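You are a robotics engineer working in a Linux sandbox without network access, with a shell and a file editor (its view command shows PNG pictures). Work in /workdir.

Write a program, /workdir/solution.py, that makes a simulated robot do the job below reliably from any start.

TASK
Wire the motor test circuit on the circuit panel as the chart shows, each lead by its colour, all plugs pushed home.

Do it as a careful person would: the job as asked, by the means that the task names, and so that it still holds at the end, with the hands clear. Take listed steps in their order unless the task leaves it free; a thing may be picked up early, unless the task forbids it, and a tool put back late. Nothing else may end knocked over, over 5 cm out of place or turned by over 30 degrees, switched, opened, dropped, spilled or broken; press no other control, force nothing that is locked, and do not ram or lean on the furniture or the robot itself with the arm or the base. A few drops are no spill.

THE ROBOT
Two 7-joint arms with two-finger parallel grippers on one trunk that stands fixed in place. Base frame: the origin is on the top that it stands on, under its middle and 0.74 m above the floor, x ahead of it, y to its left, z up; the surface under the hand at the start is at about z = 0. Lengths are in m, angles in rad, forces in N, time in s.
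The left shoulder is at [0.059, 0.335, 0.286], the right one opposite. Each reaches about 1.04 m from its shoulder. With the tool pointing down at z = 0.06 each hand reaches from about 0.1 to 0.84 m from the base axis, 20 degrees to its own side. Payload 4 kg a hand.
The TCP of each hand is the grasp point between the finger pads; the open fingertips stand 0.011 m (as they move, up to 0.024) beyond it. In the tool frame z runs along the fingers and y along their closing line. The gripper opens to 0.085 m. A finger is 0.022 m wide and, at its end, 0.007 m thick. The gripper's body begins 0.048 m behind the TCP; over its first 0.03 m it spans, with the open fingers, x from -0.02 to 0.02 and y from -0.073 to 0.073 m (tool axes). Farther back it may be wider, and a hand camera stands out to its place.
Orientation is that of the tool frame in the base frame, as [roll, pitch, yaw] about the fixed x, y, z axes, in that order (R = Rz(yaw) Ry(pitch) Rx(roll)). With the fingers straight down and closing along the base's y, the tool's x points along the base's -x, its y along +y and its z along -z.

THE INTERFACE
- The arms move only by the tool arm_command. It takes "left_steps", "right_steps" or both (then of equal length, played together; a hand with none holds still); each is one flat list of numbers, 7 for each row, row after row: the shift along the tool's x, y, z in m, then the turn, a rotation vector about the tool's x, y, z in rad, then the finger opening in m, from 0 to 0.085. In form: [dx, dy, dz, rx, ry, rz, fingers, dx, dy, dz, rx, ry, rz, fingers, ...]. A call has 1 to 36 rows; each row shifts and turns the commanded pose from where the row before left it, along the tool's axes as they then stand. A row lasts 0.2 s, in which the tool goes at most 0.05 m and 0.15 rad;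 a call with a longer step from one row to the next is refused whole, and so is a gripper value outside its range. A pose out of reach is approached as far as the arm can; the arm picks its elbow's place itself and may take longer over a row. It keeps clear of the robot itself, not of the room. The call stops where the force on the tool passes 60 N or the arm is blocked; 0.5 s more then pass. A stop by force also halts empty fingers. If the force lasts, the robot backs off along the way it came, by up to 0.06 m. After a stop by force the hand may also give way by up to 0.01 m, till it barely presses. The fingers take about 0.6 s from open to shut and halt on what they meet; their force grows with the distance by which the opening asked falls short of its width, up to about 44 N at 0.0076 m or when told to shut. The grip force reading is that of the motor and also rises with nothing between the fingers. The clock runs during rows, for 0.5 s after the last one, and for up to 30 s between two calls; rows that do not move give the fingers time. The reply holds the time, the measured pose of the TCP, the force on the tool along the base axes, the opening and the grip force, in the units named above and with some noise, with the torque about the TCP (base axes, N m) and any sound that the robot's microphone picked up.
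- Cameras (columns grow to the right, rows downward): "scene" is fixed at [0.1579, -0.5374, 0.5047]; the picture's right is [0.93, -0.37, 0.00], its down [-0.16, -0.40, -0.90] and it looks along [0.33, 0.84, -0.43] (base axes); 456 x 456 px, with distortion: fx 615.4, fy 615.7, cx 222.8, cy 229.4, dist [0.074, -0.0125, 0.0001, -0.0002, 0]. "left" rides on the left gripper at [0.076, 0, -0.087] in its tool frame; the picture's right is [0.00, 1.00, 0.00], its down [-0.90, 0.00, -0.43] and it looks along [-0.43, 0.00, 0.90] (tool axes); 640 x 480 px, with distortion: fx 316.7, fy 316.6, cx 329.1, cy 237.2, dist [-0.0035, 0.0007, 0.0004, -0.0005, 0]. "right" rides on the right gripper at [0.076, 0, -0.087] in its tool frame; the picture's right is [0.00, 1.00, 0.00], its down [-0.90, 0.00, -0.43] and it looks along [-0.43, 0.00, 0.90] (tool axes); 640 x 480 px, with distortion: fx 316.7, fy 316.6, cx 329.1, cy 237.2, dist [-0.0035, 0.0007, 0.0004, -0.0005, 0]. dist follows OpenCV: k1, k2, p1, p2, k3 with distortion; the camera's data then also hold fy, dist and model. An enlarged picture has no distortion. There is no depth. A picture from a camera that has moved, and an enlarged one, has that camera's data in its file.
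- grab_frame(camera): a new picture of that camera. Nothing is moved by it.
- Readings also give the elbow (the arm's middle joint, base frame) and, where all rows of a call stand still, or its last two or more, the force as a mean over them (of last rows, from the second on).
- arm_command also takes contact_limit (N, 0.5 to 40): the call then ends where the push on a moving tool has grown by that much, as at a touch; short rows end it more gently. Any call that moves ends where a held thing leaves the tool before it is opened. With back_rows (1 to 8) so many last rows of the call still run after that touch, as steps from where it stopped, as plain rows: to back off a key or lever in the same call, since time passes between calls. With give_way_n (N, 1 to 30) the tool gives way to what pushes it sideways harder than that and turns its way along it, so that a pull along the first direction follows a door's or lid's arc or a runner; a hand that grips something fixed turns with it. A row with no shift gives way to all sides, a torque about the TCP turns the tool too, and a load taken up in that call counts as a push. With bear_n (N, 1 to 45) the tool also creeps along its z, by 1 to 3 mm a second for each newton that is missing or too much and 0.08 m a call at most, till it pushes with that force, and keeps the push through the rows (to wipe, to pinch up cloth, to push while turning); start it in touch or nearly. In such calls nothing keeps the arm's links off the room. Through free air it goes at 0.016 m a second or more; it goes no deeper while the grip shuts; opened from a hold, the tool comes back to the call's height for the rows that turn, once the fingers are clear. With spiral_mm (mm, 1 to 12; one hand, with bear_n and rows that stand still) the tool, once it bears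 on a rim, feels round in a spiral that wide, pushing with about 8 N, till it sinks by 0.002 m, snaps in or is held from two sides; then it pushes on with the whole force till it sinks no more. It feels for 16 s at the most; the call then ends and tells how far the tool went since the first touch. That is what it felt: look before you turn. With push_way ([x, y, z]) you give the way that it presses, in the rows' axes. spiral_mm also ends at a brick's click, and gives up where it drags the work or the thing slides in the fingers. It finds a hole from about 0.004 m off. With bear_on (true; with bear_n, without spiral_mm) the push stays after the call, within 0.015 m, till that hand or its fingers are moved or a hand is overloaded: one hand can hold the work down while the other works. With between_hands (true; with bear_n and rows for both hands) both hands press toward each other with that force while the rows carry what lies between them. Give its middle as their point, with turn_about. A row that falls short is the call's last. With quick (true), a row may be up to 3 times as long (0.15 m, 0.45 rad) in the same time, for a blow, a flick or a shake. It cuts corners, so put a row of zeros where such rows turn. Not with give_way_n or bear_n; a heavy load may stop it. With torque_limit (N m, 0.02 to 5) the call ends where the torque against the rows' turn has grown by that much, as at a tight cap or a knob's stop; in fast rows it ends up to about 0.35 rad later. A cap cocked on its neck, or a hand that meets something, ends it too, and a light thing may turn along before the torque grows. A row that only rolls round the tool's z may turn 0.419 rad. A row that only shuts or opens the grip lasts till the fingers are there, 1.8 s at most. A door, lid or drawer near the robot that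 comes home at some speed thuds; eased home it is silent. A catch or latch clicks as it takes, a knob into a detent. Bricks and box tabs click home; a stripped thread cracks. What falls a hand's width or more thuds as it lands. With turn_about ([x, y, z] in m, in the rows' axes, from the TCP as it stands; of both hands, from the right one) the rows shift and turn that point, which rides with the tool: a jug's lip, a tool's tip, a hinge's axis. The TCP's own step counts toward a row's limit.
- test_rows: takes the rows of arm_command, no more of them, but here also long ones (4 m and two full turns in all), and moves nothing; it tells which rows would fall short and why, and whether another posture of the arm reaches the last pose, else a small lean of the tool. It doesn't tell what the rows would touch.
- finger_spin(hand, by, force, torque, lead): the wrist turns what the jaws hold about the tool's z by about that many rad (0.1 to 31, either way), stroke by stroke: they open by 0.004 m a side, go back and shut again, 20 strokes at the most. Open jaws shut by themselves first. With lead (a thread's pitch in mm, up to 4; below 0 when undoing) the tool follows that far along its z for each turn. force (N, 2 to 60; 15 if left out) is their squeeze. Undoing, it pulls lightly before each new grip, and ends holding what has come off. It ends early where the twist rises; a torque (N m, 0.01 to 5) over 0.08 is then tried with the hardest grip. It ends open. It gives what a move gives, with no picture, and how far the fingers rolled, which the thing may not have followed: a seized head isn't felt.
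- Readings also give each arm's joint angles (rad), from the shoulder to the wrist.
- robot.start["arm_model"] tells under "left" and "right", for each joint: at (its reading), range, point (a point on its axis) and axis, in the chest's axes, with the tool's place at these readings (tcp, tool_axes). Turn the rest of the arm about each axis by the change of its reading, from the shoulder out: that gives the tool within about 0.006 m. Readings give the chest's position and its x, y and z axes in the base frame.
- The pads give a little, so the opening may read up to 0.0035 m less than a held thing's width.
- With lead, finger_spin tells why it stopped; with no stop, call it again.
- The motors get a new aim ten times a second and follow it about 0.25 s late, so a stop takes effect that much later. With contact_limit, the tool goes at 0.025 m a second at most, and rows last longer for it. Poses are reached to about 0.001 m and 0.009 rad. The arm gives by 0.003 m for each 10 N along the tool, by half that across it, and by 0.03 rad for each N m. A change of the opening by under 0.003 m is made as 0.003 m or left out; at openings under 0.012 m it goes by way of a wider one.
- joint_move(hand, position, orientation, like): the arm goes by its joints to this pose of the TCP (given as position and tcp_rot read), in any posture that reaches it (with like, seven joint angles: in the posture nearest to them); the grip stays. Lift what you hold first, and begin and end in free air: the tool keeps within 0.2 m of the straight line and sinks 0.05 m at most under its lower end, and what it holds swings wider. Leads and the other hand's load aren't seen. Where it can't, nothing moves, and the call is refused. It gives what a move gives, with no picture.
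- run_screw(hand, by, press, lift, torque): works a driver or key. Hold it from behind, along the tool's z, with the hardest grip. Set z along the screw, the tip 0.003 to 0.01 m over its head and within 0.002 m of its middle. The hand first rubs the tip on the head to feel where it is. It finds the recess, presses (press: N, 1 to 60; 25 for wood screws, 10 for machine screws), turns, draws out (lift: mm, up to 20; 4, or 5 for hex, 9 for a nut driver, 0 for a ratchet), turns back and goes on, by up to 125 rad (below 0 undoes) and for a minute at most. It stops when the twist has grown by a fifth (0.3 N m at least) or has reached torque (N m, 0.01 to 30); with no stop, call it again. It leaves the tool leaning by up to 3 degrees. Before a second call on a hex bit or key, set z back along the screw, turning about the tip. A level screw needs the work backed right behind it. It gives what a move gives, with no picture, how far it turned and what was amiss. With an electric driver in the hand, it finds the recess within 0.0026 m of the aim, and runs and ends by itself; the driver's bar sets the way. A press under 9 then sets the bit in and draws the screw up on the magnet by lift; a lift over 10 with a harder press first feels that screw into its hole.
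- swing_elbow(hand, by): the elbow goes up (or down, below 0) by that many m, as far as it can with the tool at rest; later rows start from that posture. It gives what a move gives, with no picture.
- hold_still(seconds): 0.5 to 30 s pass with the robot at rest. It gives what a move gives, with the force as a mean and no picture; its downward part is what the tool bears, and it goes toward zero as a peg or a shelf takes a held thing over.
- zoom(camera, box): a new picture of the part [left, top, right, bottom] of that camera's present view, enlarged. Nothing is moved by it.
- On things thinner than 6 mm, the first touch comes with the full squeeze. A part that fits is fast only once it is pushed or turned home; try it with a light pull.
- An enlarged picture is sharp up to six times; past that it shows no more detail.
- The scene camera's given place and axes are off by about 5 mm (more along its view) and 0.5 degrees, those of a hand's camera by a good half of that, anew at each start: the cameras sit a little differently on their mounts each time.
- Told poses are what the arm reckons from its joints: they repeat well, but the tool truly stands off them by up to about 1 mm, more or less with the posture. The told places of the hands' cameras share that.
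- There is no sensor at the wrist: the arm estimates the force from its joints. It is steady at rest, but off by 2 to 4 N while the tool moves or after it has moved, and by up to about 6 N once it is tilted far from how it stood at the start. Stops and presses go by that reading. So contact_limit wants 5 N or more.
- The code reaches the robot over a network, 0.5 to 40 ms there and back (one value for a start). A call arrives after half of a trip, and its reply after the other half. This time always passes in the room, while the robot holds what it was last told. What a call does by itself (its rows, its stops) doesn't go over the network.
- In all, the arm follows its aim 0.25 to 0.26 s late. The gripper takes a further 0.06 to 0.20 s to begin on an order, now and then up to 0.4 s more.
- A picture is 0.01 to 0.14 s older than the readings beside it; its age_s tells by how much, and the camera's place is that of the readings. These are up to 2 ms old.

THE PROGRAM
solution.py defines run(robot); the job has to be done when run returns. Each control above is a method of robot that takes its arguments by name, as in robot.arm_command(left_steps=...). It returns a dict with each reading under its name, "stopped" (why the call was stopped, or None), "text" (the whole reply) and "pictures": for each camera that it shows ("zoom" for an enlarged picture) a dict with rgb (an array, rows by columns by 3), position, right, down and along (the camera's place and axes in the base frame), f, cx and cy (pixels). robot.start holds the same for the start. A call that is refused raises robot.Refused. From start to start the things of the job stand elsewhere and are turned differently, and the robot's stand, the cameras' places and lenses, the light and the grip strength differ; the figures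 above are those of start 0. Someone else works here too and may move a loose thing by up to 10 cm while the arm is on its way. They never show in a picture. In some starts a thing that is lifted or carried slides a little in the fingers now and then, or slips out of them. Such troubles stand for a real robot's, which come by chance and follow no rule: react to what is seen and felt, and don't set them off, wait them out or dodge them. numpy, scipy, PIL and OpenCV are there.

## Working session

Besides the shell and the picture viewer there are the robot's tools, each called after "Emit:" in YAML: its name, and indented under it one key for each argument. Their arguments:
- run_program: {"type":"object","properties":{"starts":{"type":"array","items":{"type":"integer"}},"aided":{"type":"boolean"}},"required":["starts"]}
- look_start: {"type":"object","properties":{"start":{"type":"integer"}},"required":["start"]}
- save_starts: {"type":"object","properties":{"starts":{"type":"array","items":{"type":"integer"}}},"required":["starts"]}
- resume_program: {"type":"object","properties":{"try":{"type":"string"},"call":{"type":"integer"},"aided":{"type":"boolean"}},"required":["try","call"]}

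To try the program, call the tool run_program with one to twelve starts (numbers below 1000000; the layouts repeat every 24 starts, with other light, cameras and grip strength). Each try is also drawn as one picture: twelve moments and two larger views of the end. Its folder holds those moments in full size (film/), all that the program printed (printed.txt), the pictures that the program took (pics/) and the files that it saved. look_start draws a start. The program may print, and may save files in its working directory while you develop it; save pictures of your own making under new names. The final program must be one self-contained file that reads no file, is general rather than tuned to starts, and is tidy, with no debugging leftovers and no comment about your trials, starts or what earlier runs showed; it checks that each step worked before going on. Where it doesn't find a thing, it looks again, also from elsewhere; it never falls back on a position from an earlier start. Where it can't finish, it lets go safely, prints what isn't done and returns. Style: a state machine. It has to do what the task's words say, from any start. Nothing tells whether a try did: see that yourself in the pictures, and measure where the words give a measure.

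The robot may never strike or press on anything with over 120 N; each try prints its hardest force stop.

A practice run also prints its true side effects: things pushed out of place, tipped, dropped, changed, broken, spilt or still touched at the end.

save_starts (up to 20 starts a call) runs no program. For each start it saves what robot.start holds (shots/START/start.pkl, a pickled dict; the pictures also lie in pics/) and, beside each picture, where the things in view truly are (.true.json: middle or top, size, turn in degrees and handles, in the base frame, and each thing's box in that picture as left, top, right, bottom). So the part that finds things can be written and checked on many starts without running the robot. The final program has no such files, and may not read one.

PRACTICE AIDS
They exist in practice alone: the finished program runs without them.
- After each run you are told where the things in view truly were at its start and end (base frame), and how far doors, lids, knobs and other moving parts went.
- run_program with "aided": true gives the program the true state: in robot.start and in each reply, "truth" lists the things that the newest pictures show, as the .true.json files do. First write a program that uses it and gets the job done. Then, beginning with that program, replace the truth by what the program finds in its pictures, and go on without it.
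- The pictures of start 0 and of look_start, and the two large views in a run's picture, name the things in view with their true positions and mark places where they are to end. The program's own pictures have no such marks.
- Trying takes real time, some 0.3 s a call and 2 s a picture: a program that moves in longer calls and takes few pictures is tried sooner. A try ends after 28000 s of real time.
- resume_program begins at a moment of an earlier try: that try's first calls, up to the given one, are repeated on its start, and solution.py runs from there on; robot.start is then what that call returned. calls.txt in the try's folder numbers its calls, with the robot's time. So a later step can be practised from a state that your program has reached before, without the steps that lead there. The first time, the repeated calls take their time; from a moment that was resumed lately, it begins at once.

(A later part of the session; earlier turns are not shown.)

```bash
cd /workdir; mkdir -p tmp; cat > tmp/mont.py <<'E'
import pickle,numpy as np,cv2,json
for g in range(6):
    rows=[]
    for s in range(g*4,g*4+4):
        d=pickle.load(open(f'shots/{s}/start.pkl','rb'))
        ims=[d['pictures'][c]['rgb'] for c in ['scene','right','left']]
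        ims=[cv2.resize(i,(int(i.shape[1]*480/i.shape[0]),480)) for i in ims]
        r=np.hstack(ims).copy(); cv2.putText(r,str(s),(5,30),0,1,(255,0,255),2)
        rows.append(r)
    w=max(r.shape[1] for r in rows)
    rows=[np.pad(r,((0,0),(0,w-r.shape[1]),(0,0))) for r in rows]
    cv2.imwrite(f'tmp/m{g}.png',np.vstack(rows)[:,:,::-1])
for s in range(24):
    t=json.load(open(f'shots/{s}/pics/000_scene.true.json'))['things']
    d=pickle.load(open(f'shots/{s}/start.pkl','rb'))
    print(s,d['left_position'],d['right_position'],d['chest position'],d['pictures']['scene']['position'],d['pictures']['scene']['rgb'].shape,d['pictures']['left']['f'])
    for x in t:
        if 'lead' in x['name']: continue
        print('   ',x['name'],x['centre'],x['size'],x['yaw'],x['tilt'])
E
python3 tmp/mont.py
```

```text
0 [0.3596, 0.5337, 0.3621] [0.4516, 0.0855, 0.2646] [-0.0002, 0.0001, 0.286] [ 0.1579 -0.5374  0.5047] (456, 456, 3) 316.7
    red plug [0.269, 0.573, 0.006] [0.011, 0.011, 0.051] -62.0 90
    red plug [0.285, 0.543, 0.006] [0.011, 0.011, 0.051] -62.0 90
    yellow plug [0.31, 0.442, 0.006] [0.011, 0.011, 0.051] -122.0 90
    yellow plug [0.291, 0.414, 0.006] [0.011, 0.011, 0.051] -122.0 90
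    blue plug [0.446, 0.398, 0.006] [0.011, 0.011, 0.051] -90.0 90
    blue plug [0.446, 0.364, 0.006] [0.011, 0.011, 0.051] -90.0 90
    green plug [0.458, 0.329, 0.006] [0.011, 0.011, 0.051] -103.0 90
    green plug [0.45, 0.296, 0.006] [0.011, 0.011, 0.051] -103.0 90
    wiring chart [0.597, 0.049, 0.133] [0.42, 0.193, 0.265] -92.0 0
    circuit panel [0.293, 0.138, 0.028] [0.272, 0.198, 0.056] -86.0 0
1 [0.4994, 0.5191, 0.2927] [0.3752, 0.0292, 0.2795] [-0.0001, -0.0, 0.2856] [-0.1383 -0.2273  0.6933] (456, 456, 3) 316.7
    red plug [0.243, 0.531, 0.006] [0.011, 0.011, 0.051] -70.0 90
    red plug [0.254, 0.499, 0.006] [0.011, 0.011, 0.051] -70.0 90
    yellow plug [0.27, 0.618, 0.006] [0.011, 0.011, 0.051] -72.0 90
    yellow plug [0.28, 0.586, 0.006] [0.011, 0.011, 0.051] -72.0 90
    blue plug [0.445, 0.505, 0.006] [0.011, 0.011, 0.051] -79.0 90
    blue plug [0.452, 0.472, 0.006] [0.011, 0.011, 0.051] -79.0 90
    green plug [0.23, 0.388, 0.006] [0.011, 0.011, 0.051] -76.0 90
    green plug [0.238, 0.355, 0.006] [0.011, 0.011, 0.051] -76.0 90
    wiring chart [0.555, 0.129, 0.133] [0.42, 0.193, 0.265] -88.0 0
    circuit panel [0.258, 0.176, 0.028] [0.272, 0.198, 0.056] -87.0 0
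2 [0.4312, 0.456, 0.3081] [0.3764, 0.0097, 0.2645] [-0.0002, 0.0001, 0.2859] [-0.0069 -0.2375  0.8071] (456, 456, 3) 316.7
    red plug [0.311, 0.507, 0.006] [0.011, 0.011, 0.051] -78.0 90
    red plug [0.302, 0.472, 0.006] [0.011, 0.011, 0.051] -78.0 90
    yellow plug [0.408, 0.535, 0.006] [0.011, 0.011, 0.051] -99.0 88
    yellow plug [0.397, 0.508, 0.006] [0.011, 0.011, 0.051] -99.0 89
    blue plug [0.291, 0.426, 0.006] [0.011, 0.011, 0.051] -84.0 90
    blue plug [0.294, 0.392, 0.006] [0.011, 0.011, 0.051] -84.0 90
    green plug [0.426, 0.396, 0.006] [0.011, 0.011, 0.051] -105.0 90
    green plug [0.417, 0.364, 0.006] [0.011, 0.011, 0.051] -105.0 90
    wiring chart [0.598, 0.075, 0.133] [0.42, 0.193, 0.265] -93.0 0
    circuit panel [0.318, 0.178, 0.028] [0.272, 0.198, 0.056] -90.0 0
3 [0.3623, 0.5119, 0.3432] [0.3753, 0.0251, 0.3014] [0.0001, 0.0, 0.2857] [-0.1307 -0.3065  0.6213] (456, 456, 3) 316.7
    red plug [0.342, 0.639, 0.006] [0.011, 0.011, 0.051] -97.0 90
    red plug [0.338, 0.606, 0.006] [0.011, 0.011, 0.051] -97.0 90
    yellow plug [0.276, 0.534, 0.006] [0.011, 0.011, 0.051] -105.0 90
    yellow plug [0.268, 0.502, 0.006] [0.011, 0.011, 0.051] -105.0 90
    blue plug [0.307, 0.441, 0.006] [0.011, 0.011, 0.051] -107.0 90
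    blue plug [0.297, 0.408, 0.006] [0.011, 0.011, 0.051] -107.0 90
    green plug [0.443, 0.361, 0.006] [0.011, 0.011, 0.051] -60.0 90
    green plug [0.46, 0.332, 0.006] [0.011, 0.011, 0.051] -60.0 90
    circuit panel [0.327, 0.144, 0.028] [0.272, 0.198, 0.056] -100.0 0
    wiring chart [0.608, 0.099, 0.133] [0.42, 0.193, 0.265] -92.0 0
4 [0.2544, 0.2766, 0.2926] [0.4557, -0.0605, 0.2321] [0.0002, 0.0, 0.2856] [ 0.0491 -0.7289  0.6152] (456, 456, 3) 316.7
    red plug [0.31, 0.363, 0.006] [0.011, 0.011, 0.051] -57.0 90
    red plug [0.328, 0.334, 0.006] [0.011, 0.011, 0.051] -57.0 90
    yellow plug [0.418, 0.267, 0.006] [0.011, 0.011, 0.051] -75.0 90
    yellow plug [0.427, 0.234, 0.006] [0.011, 0.011, 0.051] -75.0 90
    blue plug [0.256, 0.148, 0.006] [0.011, 0.011, 0.051] -96.0 90
    blue plug [0.252, 0.114, 0.006] [0.011, 0.011, 0.051] -96.0 90
    green plug [0.445, 0.127, 0.006] [0.011, 0.011, 0.051] -116.0 90
    green plug [0.431, 0.097, 0.006] [0.011, 0.011, 0.051] -116.0 90
    wiring chart [0.542, -0.226, 0.133] [0.42, 0.193, 0.265] -94.0 0
    circuit panel [0.274, -0.093, 0.028] [0.272, 0.198, 0.056] -101.0 0
5 [0.2703, 0.2614, 0.361] [0.3743, -0.037, 0.3007] [0.0002, 0.0001, 0.2858] [ 0.1137 -0.8769  0.3699] (456, 456, 3) 316.7
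    red plug [0.262, 0.319, 0.006] [0.011, 0.011, 0.051] -118.0 90
    red plug [0.244, 0.291, 0.006] [0.011, 0.011, 0.051] -121.0 90
    yellow plug [0.211, 0.157, 0.006] [0.011, 0.011, 0.051] -88.0 90
    yellow plug [0.212, 0.123, 0.006] [0.011, 0.011, 0.051] -88.0 90
    blue plug [0.282, 0.234, 0.006] [0.011, 0.011, 0.051] -58.0 88
    blue plug [0.301, 0.202, 0.006] [0.011, 0.011, 0.051] -53.0 88
    green plug [0.449, 0.106, 0.006] [0.011, 0.011, 0.051] -84.0 90
    green plug [0.453, 0.072, 0.006] [0.011, 0.011, 0.051] -84.0 90
    circuit panel [0.25, -0.1, 0.028] [0.272, 0.198, 0.056] -116.0 0
    wiring chart [0.541, -0.267, 0.133] [0.42, 0.193, 0.265] -92.0 0
6 [0.3705, 0.548, 0.3263] [0.3752, 0.0292, 0.2858] [-0.0001, 0.0001, 0.286] [-0.1606 -0.3486  0.6019] (456, 456, 3) 316.7
    red plug [0.213, 0.592, 0.006] [0.011, 0.011, 0.051] -80.0 90
    red plug [0.218, 0.558, 0.006] [0.011, 0.011, 0.051] -80.0 90
    yellow plug [0.402, 0.578, 0.006] [0.011, 0.011, 0.051] -68.0 90
    yellow plug [0.415, 0.547, 0.006] [0.011, 0.011, 0.051] -68.0 90
    blue plug [0.233, 0.504, 0.006] [0.011, 0.011, 0.051] -113.0 90
    blue plug [0.22, 0.473, 0.006] [0.011, 0.011, 0.051] -113.0 90
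    green plug [0.429, 0.402, 0.006] [0.011, 0.011, 0.051] -103.0 90
    green plug [0.421, 0.369, 0.006] [0.011, 0.011, 0.051] -103.0 90
    wiring chart [0.544, 0.105, 0.133] [0.42, 0.193, 0.265] -91.0 0
    circuit panel [0.268, 0.162, 0.028] [0.272, 0.198, 0.056] -116.0 0
7 [0.4476, 0.4962, 0.327] [0.3691, 0.0729, 0.2319] [-0.0001, 0.0, 0.2859] [-0.1013  0.0593  0.8255] (456, 456, 3) 316.7
    red plug [0.252, 0.489, 0.006] [0.011, 0.011, 0.051] -79.0 90
    red plug [0.259, 0.456, 0.006] [0.011, 0.011, 0.051] -79.0 90
    yellow plug [0.391, 0.523, 0.006] [0.011, 0.011, 0.051] -72.0 90
    yellow plug [0.401, 0.49, 0.006] [0.011, 0.011, 0.051] -72.0 90
    blue plug [0.501, 0.442, 0.006] [0.011, 0.011, 0.051] -93.0 90
    blue plug [0.499, 0.408, 0.006] [0.011, 0.011, 0.051] -93.0 90
    green plug [0.249, 0.389, 0.006] [0.011, 0.011, 0.051] -85.0 90
    green plug [0.252, 0.355, 0.006] [0.011, 0.011, 0.051] -85.0 90
    circuit panel [0.311, 0.161, 0.028] [0.272, 0.198, 0.056] -78.0 0
    wiring chart [0.59, 0.02, 0.133] [0.42, 0.193, 0.265] -83.0 0
8 [0.4649, 0.6077, 0.2678] [0.3754, 0.0281, 0.2715] [0.0, -0.0001, 0.2857] [-0.1254 -0.2123  0.8298] (456, 456, 3) 316.7
    red plug [0.412, 0.626, 0.006] [0.011, 0.011, 0.051] -103.0 90
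    red plug [0.404, 0.593, 0.006] [0.011, 0.011, 0.051] -103.0 90
    yellow plug [0.356, 0.544, 0.006] [0.011, 0.011, 0.051] -124.0 88
    yellow plug [0.341, 0.515, 0.006] [0.011, 0.011, 0.051] -126.0 90
    blue plug [0.352, 0.458, 0.006] [0.011, 0.011, 0.051] -50.0 87
    blue plug [0.369, 0.429, 0.006] [0.011, 0.011, 0.051] -53.0 87
    green plug [0.273, 0.406, 0.006] [0.011, 0.011, 0.051] -116.0 90
    green plug [0.258, 0.375, 0.006] [0.011, 0.011, 0.051] -116.0 90
    wiring chart [0.607, 0.049, 0.133] [0.42, 0.193, 0.265] -91.0 0
    circuit panel [0.298, 0.164, 0.028] [0.272, 0.198, 0.056] -100.0 0
9 [0.4122, 0.6291, 0.3304] [0.3741, 0.0366, 0.2985] [-0.0001, 0.0, 0.2859] [-0.1116  0.0493  0.8069] (456, 456, 3) 316.7
    red plug [0.304, 0.635, 0.006] [0.011, 0.011, 0.051] -121.0 90
    red plug [0.286, 0.606, 0.006] [0.011, 0.011, 0.051] -121.0 90
    yellow plug [0.408, 0.625, 0.006] [0.011, 0.011, 0.051] -71.0 90
    yellow plug [0.419, 0.593, 0.006] [0.011, 0.011, 0.051] -71.0 90
    blue plug [0.441, 0.545, 0.006] [0.011, 0.011, 0.051] -90.0 90
    blue plug [0.442, 0.511, 0.006] [0.011, 0.011, 0.051] -90.0 90
    green plug [0.288, 0.492, 0.006] [0.011, 0.011, 0.051] -106.0 90
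    green plug [0.278, 0.459, 0.006] [0.011, 0.011, 0.051] -106.0 90
    wiring chart [0.595, 0.142, 0.133] [0.42, 0.193, 0.265] -86.0 0
    circuit panel [0.287, 0.231, 0.028] [0.272, 0.198, 0.056] -79.0 0
10 [0.2556, 0.2761, 0.2702] [0.3761, -0.0058, 0.3027] [-0.0001, -0.0, 0.2859] [-0.0121  0.1657  1.0113] (456, 456, 3) 316.7
    red plug [0.207, 0.26, 0.006] [0.011, 0.011, 0.051] -58.0 90
    red plug [0.225, 0.231, 0.006] [0.011, 0.011, 0.051] -58.0 90
    yellow plug [0.425, 0.258, 0.006] [0.011, 0.011, 0.051] -66.0 90
    yellow plug [0.44, 0.227, 0.006] [0.011, 0.011, 0.051] -66.0 90
    blue plug [0.307, 0.248, 0.006] [0.011, 0.011, 0.051] -114.0 90
    blue plug [0.293, 0.217, 0.006] [0.011, 0.011, 0.051] -115.0 90
    green plug [0.396, 0.138, 0.006] [0.011, 0.011, 0.051] -111.0 90
    green plug [0.384, 0.106, 0.006] [0.011, 0.011, 0.051] -111.0 90
    wiring chart [0.55, -0.173, 0.133] [0.42, 0.193, 0.265] -90.0 0
    circuit panel [0.238, -0.117, 0.028] [0.272, 0.198, 0.056] -91.0 0
11 [0.4009, 0.3664, 0.308] [0.3761, 0.0038, 0.337] [0.0001, 0.0001, 0.2859] [-0.0951  0.1709  1.0044] (456, 456, 3) 316.7
    red plug [0.237, 0.331, 0.006] [0.011, 0.011, 0.051] -72.0 90
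    red plug [0.247, 0.299, 0.006] [0.011, 0.011, 0.051] -72.0 90
    yellow plug [0.358, 0.276, 0.006] [0.011, 0.011, 0.051] -70.0 90
    yellow plug [0.369, 0.244, 0.006] [0.011, 0.011, 0.051] -70.0 90
    blue plug [0.248, 0.195, 0.006] [0.011, 0.011, 0.051] -75.0 90
    blue plug [0.256, 0.162, 0.006] [0.011, 0.011, 0.051] -75.0 90
    green plug [0.328, 0.141, 0.006] [0.011, 0.011, 0.051] -87.0 90
    green plug [0.33, 0.107, 0.006] [0.011, 0.011, 0.051] -87.0 90
    circuit panel [0.225, -0.079, 0.028] [0.272, 0.198, 0.056] -103.0 0
    wiring chart [0.542, -0.206, 0.133] [0.42, 0.193, 0.265] -91.0 0
12 [0.4091, 0.5142, 0.3523] [0.3759, 0.0118, 0.232] [0.0001, 0.0, 0.2858] [-1.1007 -1.2633  0.7353] (456, 456, 3) 316.7
    red plug [0.298, 0.589, 0.006] [0.011, 0.011, 0.051] -60.0 90
    red plug [0.315, 0.559, 0.006] [0.011, 0.011, 0.051] -60.0 90
    yellow plug [0.264, 0.513, 0.006] [0.011, 0.011, 0.051] -72.0 90
    yellow plug [0.275, 0.481, 0.006] [0.011, 0.011, 0.051] -72.0 90
    blue plug [0.29, 0.384, 0.006] [0.011, 0.011, 0.051] -105.0 90
    blue plug [0.281, 0.351, 0.006] [0.011, 0.011, 0.051] -105.0 90
    green plug [0.49, 0.334, 0.006] [0.011, 0.011, 0.051] -93.0 90
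    green plug [0.489, 0.301, 0.006] [0.011, 0.011, 0.051] -93.0 90
    wiring chart [0.598, 0.003, 0.133] [0.42, 0.193, 0.265] -91.0 0
    circuit panel [0.292, 0.161, 0.028] [0.272, 0.198, 0.056] -71.0 0
13 [0.3863, 0.494, 0.3372] [0.3757, 0.0121, 0.2696] [0.0001, 0.0001, 0.2858] [-0.1075 -0.319   0.5987] (456, 456, 3) 316.7
    red plug [0.344, 0.657, 0.006] [0.011, 0.011, 0.051] -108.0 90
    red plug [0.333, 0.624, 0.006] [0.011, 0.011, 0.051] -108.0 90
    yellow plug [0.256, 0.508, 0.006] [0.011, 0.011, 0.051] -86.0 90
    yellow plug [0.259, 0.474, 0.006] [0.011, 0.011, 0.051] -86.0 90
    blue plug [0.442, 0.49, 0.006] [0.011, 0.011, 0.051] -72.0 90
    blue plug [0.452, 0.458, 0.006] [0.011, 0.011, 0.051] -72.0 90
    green plug [0.335, 0.456, 0.006] [0.011, 0.011, 0.051] -93.0 90
    green plug [0.333, 0.422, 0.006] [0.011, 0.011, 0.051] -93.0 90
    wiring chart [0.55, 0.11, 0.133] [0.42, 0.193, 0.265] -93.0 0
    circuit panel [0.277, 0.194, 0.028] [0.272, 0.198, 0.056] -70.0 0
14 [0.4351, 0.5726, 0.3465] [0.3745, 0.0327, 0.3023] [-0.0, -0.0, 0.2856] [ 0.1894 -0.4855  0.5873] (456, 456, 3) 316.7
    red plug [0.265, 0.464, 0.006] [0.011, 0.011, 0.051] -99.0 90
    red plug [0.259, 0.43, 0.006] [0.011, 0.011, 0.051] -99.0 90
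    yellow plug [0.367, 0.528, 0.006] [0.011, 0.011, 0.051] -104.0 90
    yellow plug [0.358, 0.495, 0.006] [0.011, 0.011, 0.051] -104.0 90
    blue plug [0.498, 0.438, 0.006] [0.011, 0.011, 0.051] -122.0 90
    blue plug [0.48, 0.409, 0.006] [0.011, 0.011, 0.051] -122.0 90
    green plug [0.341, 0.4, 0.006] [0.011, 0.011, 0.051] -86.0 90
    green plug [0.343, 0.366, 0.006] [0.011, 0.011, 0.051] -86.0 90
    wiring chart [0.603, 0.069, 0.133] [0.42, 0.193, 0.265] -90.0 0
    circuit panel [0.32, 0.164, 0.028] [0.272, 0.198, 0.056] -108.0 0
15 [0.4958, 0.5373, 0.3201] [0.3728, 0.0516, 0.2323] [-0.0001, -0.0001, 0.2857] [0.0633 0.1733 0.9972] (456, 456, 3) 316.7
    yellow plug [0.271, 0.385, 0.006] [0.011, 0.011, 0.051] -116.0 90
    yellow plug [0.256, 0.354, 0.006] [0.011, 0.011, 0.051] -116.0 90
    blue plug [0.469, 0.461, 0.006] [0.011, 0.011, 0.051] -87.0 90
    blue plug [0.471, 0.427, 0.006] [0.011, 0.011, 0.051] -87.0 90
    green plug [0.462, 0.364, 0.006] [0.011, 0.011, 0.051] -84.0 90
    green plug [0.466, 0.33, 0.006] [0.011, 0.011, 0.051] -84.0 90
    circuit panel [0.304, 0.165, 0.028] [0.272, 0.198, 0.056] -96.0 0
    wiring chart [0.591, 0.087, 0.133] [0.42, 0.193, 0.265] -86.0 0
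16 [0.3978, 0.4692, 0.3193] [0.3714, 0.0588, 0.2609] [0.0, 0.0, 0.2858] [-4.000e-04 -2.973e-01  7.505e-01] (456, 456, 3) 316.7
    red plug [0.291, 0.649, 0.006] [0.011, 0.011, 0.051] -112.0 90
    red plug [0.278, 0.617, 0.006] [0.011, 0.011, 0.051] -112.0 90
    yellow plug [0.223, 0.521, 0.006] [0.011, 0.011, 0.051] -77.0 90
    yellow plug [0.231, 0.488, 0.006] [0.011, 0.011, 0.051] -77.0 90
    blue plug [0.227, 0.407, 0.006] [0.011, 0.011, 0.051] -68.0 90
    blue plug [0.239, 0.375, 0.006] [0.011, 0.011, 0.051] -70.0 90
    green plug [0.297, 0.459, 0.006] [0.011, 0.011, 0.051] -110.0 89
    green plug [0.294, 0.414, 0.006] [0.011, 0.011, 0.051] -106.0 89
    wiring chart [0.545, 0.125, 0.133] [0.42, 0.193, 0.265] -94.0 0
    circuit panel [0.253, 0.178, 0.028] [0.272, 0.198, 0.056] -76.0 0
17 [0.5173, 0.5339, 0.2898] [0.4508, 0.0903, 0.2893] [0.0001, 0.0001, 0.2857] [-0.1155 -0.3954  0.526 ] (456, 456, 3) 316.7
    red plug [0.207, 0.649, 0.006] [0.011, 0.011, 0.051] -128.0 90
    red plug [0.186, 0.622, 0.006] [0.011, 0.011, 0.051] -128.0 90
    yellow plug [0.364, 0.585, 0.006] [0.011, 0.011, 0.051] -76.0 90
    yellow plug [0.372, 0.552, 0.006] [0.011, 0.011, 0.051] -76.0 90
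    blue plug [0.437, 0.385, 0.006] [0.011, 0.011, 0.051] -87.0 90
    blue plug [0.438, 0.351, 0.006] [0.011, 0.011, 0.051] -87.0 90
    green plug [0.287, 0.452, 0.006] [0.011, 0.011, 0.051] -94.0 90
    green plug [0.284, 0.418, 0.006] [0.011, 0.011, 0.051] -94.0 90
    wiring chart [0.56, 0.093, 0.133] [0.42, 0.193, 0.265] -90.0 0
    circuit panel [0.267, 0.176, 0.028] [0.272, 0.198, 0.056] -92.0 0
18 [0.4265, 0.4594, 0.3032] [0.3764, 0.0047, 0.2574] [-0.0, -0.0001, 0.2856] [ 0.1099 -0.5678  0.3789] (456, 456, 3) 316.7
    red plug [0.294, 0.58, 0.006] [0.011, 0.011, 0.051] -130.0 90
    red plug [0.272, 0.553, 0.006] [0.011, 0.011, 0.051] -130.0 90
    yellow plug [0.376, 0.568, 0.006] [0.011, 0.011, 0.051] -122.0 90
    yellow plug [0.358, 0.54, 0.006] [0.011, 0.011, 0.051] -122.0 90
    blue plug [0.257, 0.471, 0.006] [0.011, 0.011, 0.051] -111.0 90
    blue plug [0.245, 0.439, 0.006] [0.011, 0.011, 0.051] -111.0 90
    green plug [0.345, 0.403, 0.006] [0.011, 0.011, 0.051] -95.0 90
    green plug [0.342, 0.369, 0.006] [0.011, 0.011, 0.051] -95.0 90
    wiring chart [0.604, 0.086, 0.133] [0.42, 0.193, 0.265] -91.0 0
    circuit panel [0.283, 0.167, 0.028] [0.272, 0.198, 0.056] -106.0 0
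19 [0.4346, 0.4522, 0.324] [0.3755, 0.0248, 0.2322] [0.0001, -0.0, 0.286] [-0.1136 -0.1286  0.8386] (456, 456, 3) 316.7
    red plug [0.331, 0.612, 0.006] [0.011, 0.011, 0.051] -84.0 90
    red plug [0.335, 0.579, 0.006] [0.011, 0.011, 0.051] -84.0 90
    yellow plug [0.261, 0.536, 0.005] [0.011, 0.011, 0.051] -103.0 90
    yellow plug [0.264, 0.523, 0.005] [0.011, 0.011, 0.051] -108.0 90
    blue plug [0.243, 0.402, 0.006] [0.011, 0.011, 0.051] 111.0 94
    blue plug [0.245, 0.373, 0.005] [0.011, 0.011, 0.051] 138.0 90
    green plug [0.369, 0.387, 0.006] [0.011, 0.011, 0.051] -108.0 90
    green plug [0.358, 0.355, 0.006] [0.011, 0.011, 0.051] -108.0 90
    circuit panel [0.326, 0.169, 0.028] [0.272, 0.198, 0.056] -103.0 0
    wiring chart [0.599, 0.098, 0.133] [0.42, 0.193, 0.265] -89.0 0
20 [0.3481, 0.5216, 0.362] [0.3709, 0.0634, 0.2719] [0.0, 0.0001, 0.2859] [-0.3373 -0.3545  0.3507] (456, 456, 3) 316.7
    red plug [0.228, 0.484, 0.006] [0.011, 0.011, 0.051] -115.0 90
    red plug [0.213, 0.454, 0.006] [0.011, 0.011, 0.051] -116.0 90
    yellow plug [0.398, 0.52, 0.006] [0.011, 0.011, 0.051] -95.0 90
    yellow plug [0.395, 0.486, 0.006] [0.011, 0.011, 0.051] -95.0 90
    blue plug [0.307, 0.473, 0.006] [0.011, 0.011, 0.051] -97.0 90
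    blue plug [0.303, 0.438, 0.006] [0.011, 0.011, 0.051] -95.0 89
    green plug [0.233, 0.374, 0.006] [0.011, 0.011, 0.051] -99.0 90
    green plug [0.228, 0.34, 0.006] [0.011, 0.011, 0.051] -99.0 90
    wiring chart [0.551, 0.058, 0.133] [0.42, 0.193, 0.265] -89.0 0
    circuit panel [0.261, 0.147, 0.028] [0.272, 0.198, 0.056] -91.0 0
21 [0.4342, 0.5676, 0.3058] [0.374, 0.0428, 0.2318] [0.0001, 0.0, 0.2859] [-0.1505 -0.3075  0.589 ] (456, 456, 3) 316.7
    red plug [0.25, 0.604, 0.006] [0.011, 0.011, 0.051] -84.0 90
    red plug [0.254, 0.57, 0.006] [0.011, 0.011, 0.051] -84.0 90
    yellow plug [0.412, 0.554, 0.006] [0.011, 0.011, 0.051] -76.0 90
    yellow plug [0.421, 0.521, 0.006] [0.011, 0.011, 0.051] -76.0 90
    blue plug [0.216, 0.409, 0.006] [0.011, 0.011, 0.051] -104.0 90
    blue plug [0.208, 0.376, 0.006] [0.011, 0.011, 0.051] -104.0 90
    green plug [0.353, 0.429, 0.006] [0.011, 0.011, 0.051] -91.0 90
    green plug [0.352, 0.395, 0.006] [0.011, 0.011, 0.051] -91.0 90
    wiring chart [0.541, 0.14, 0.133] [0.42, 0.193, 0.265] -93.0 0
    circuit panel [0.256, 0.156, 0.028] [0.272, 0.198, 0.056] -99.0 0
22 [0.4451, 0.6066, 0.2691] [0.377, -0.0, 0.2317] [0.0, 0.0, 0.2858] [-0.0418 -0.3051  0.6719] (456, 456, 3) 316.7
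    red plug [0.3, 0.657, 0.006] [0.011, 0.011, 0.051] -107.0 90
    red plug [0.29, 0.624, 0.006] [0.011, 0.011, 0.051] -107.0 90
    yellow plug [0.464, 0.614, 0.006] [0.011, 0.011, 0.051] -85.0 90
    yellow plug [0.466, 0.58, 0.006] [0.011, 0.011, 0.051] -85.0 90
    blue plug [0.268, 0.449, 0.006] [0.011, 0.011, 0.051] -72.0 90
    blue plug [0.278, 0.416, 0.006] [0.011, 0.011, 0.051] -72.0 90
    green plug [0.375, 0.514, 0.006] [0.011, 0.011, 0.051] -57.0 90
    green plug [0.394, 0.484, 0.006] [0.011, 0.011, 0.051] -55.0 89
    wiring chart [0.61, 0.119, 0.133] [0.42, 0.193, 0.265] -90.0 0
    circuit panel [0.312, 0.204, 0.028] [0.272, 0.198, 0.056] -102.0 0Traceback (most recent call last):
  File "/workdir/tmp/mont.py", line 19, in <module>
    print('   ',x['name'],x['centre'],x['size'],x['yaw'],x['tilt'])
                                      ~^^^^^^^^
KeyError: 'size'
```

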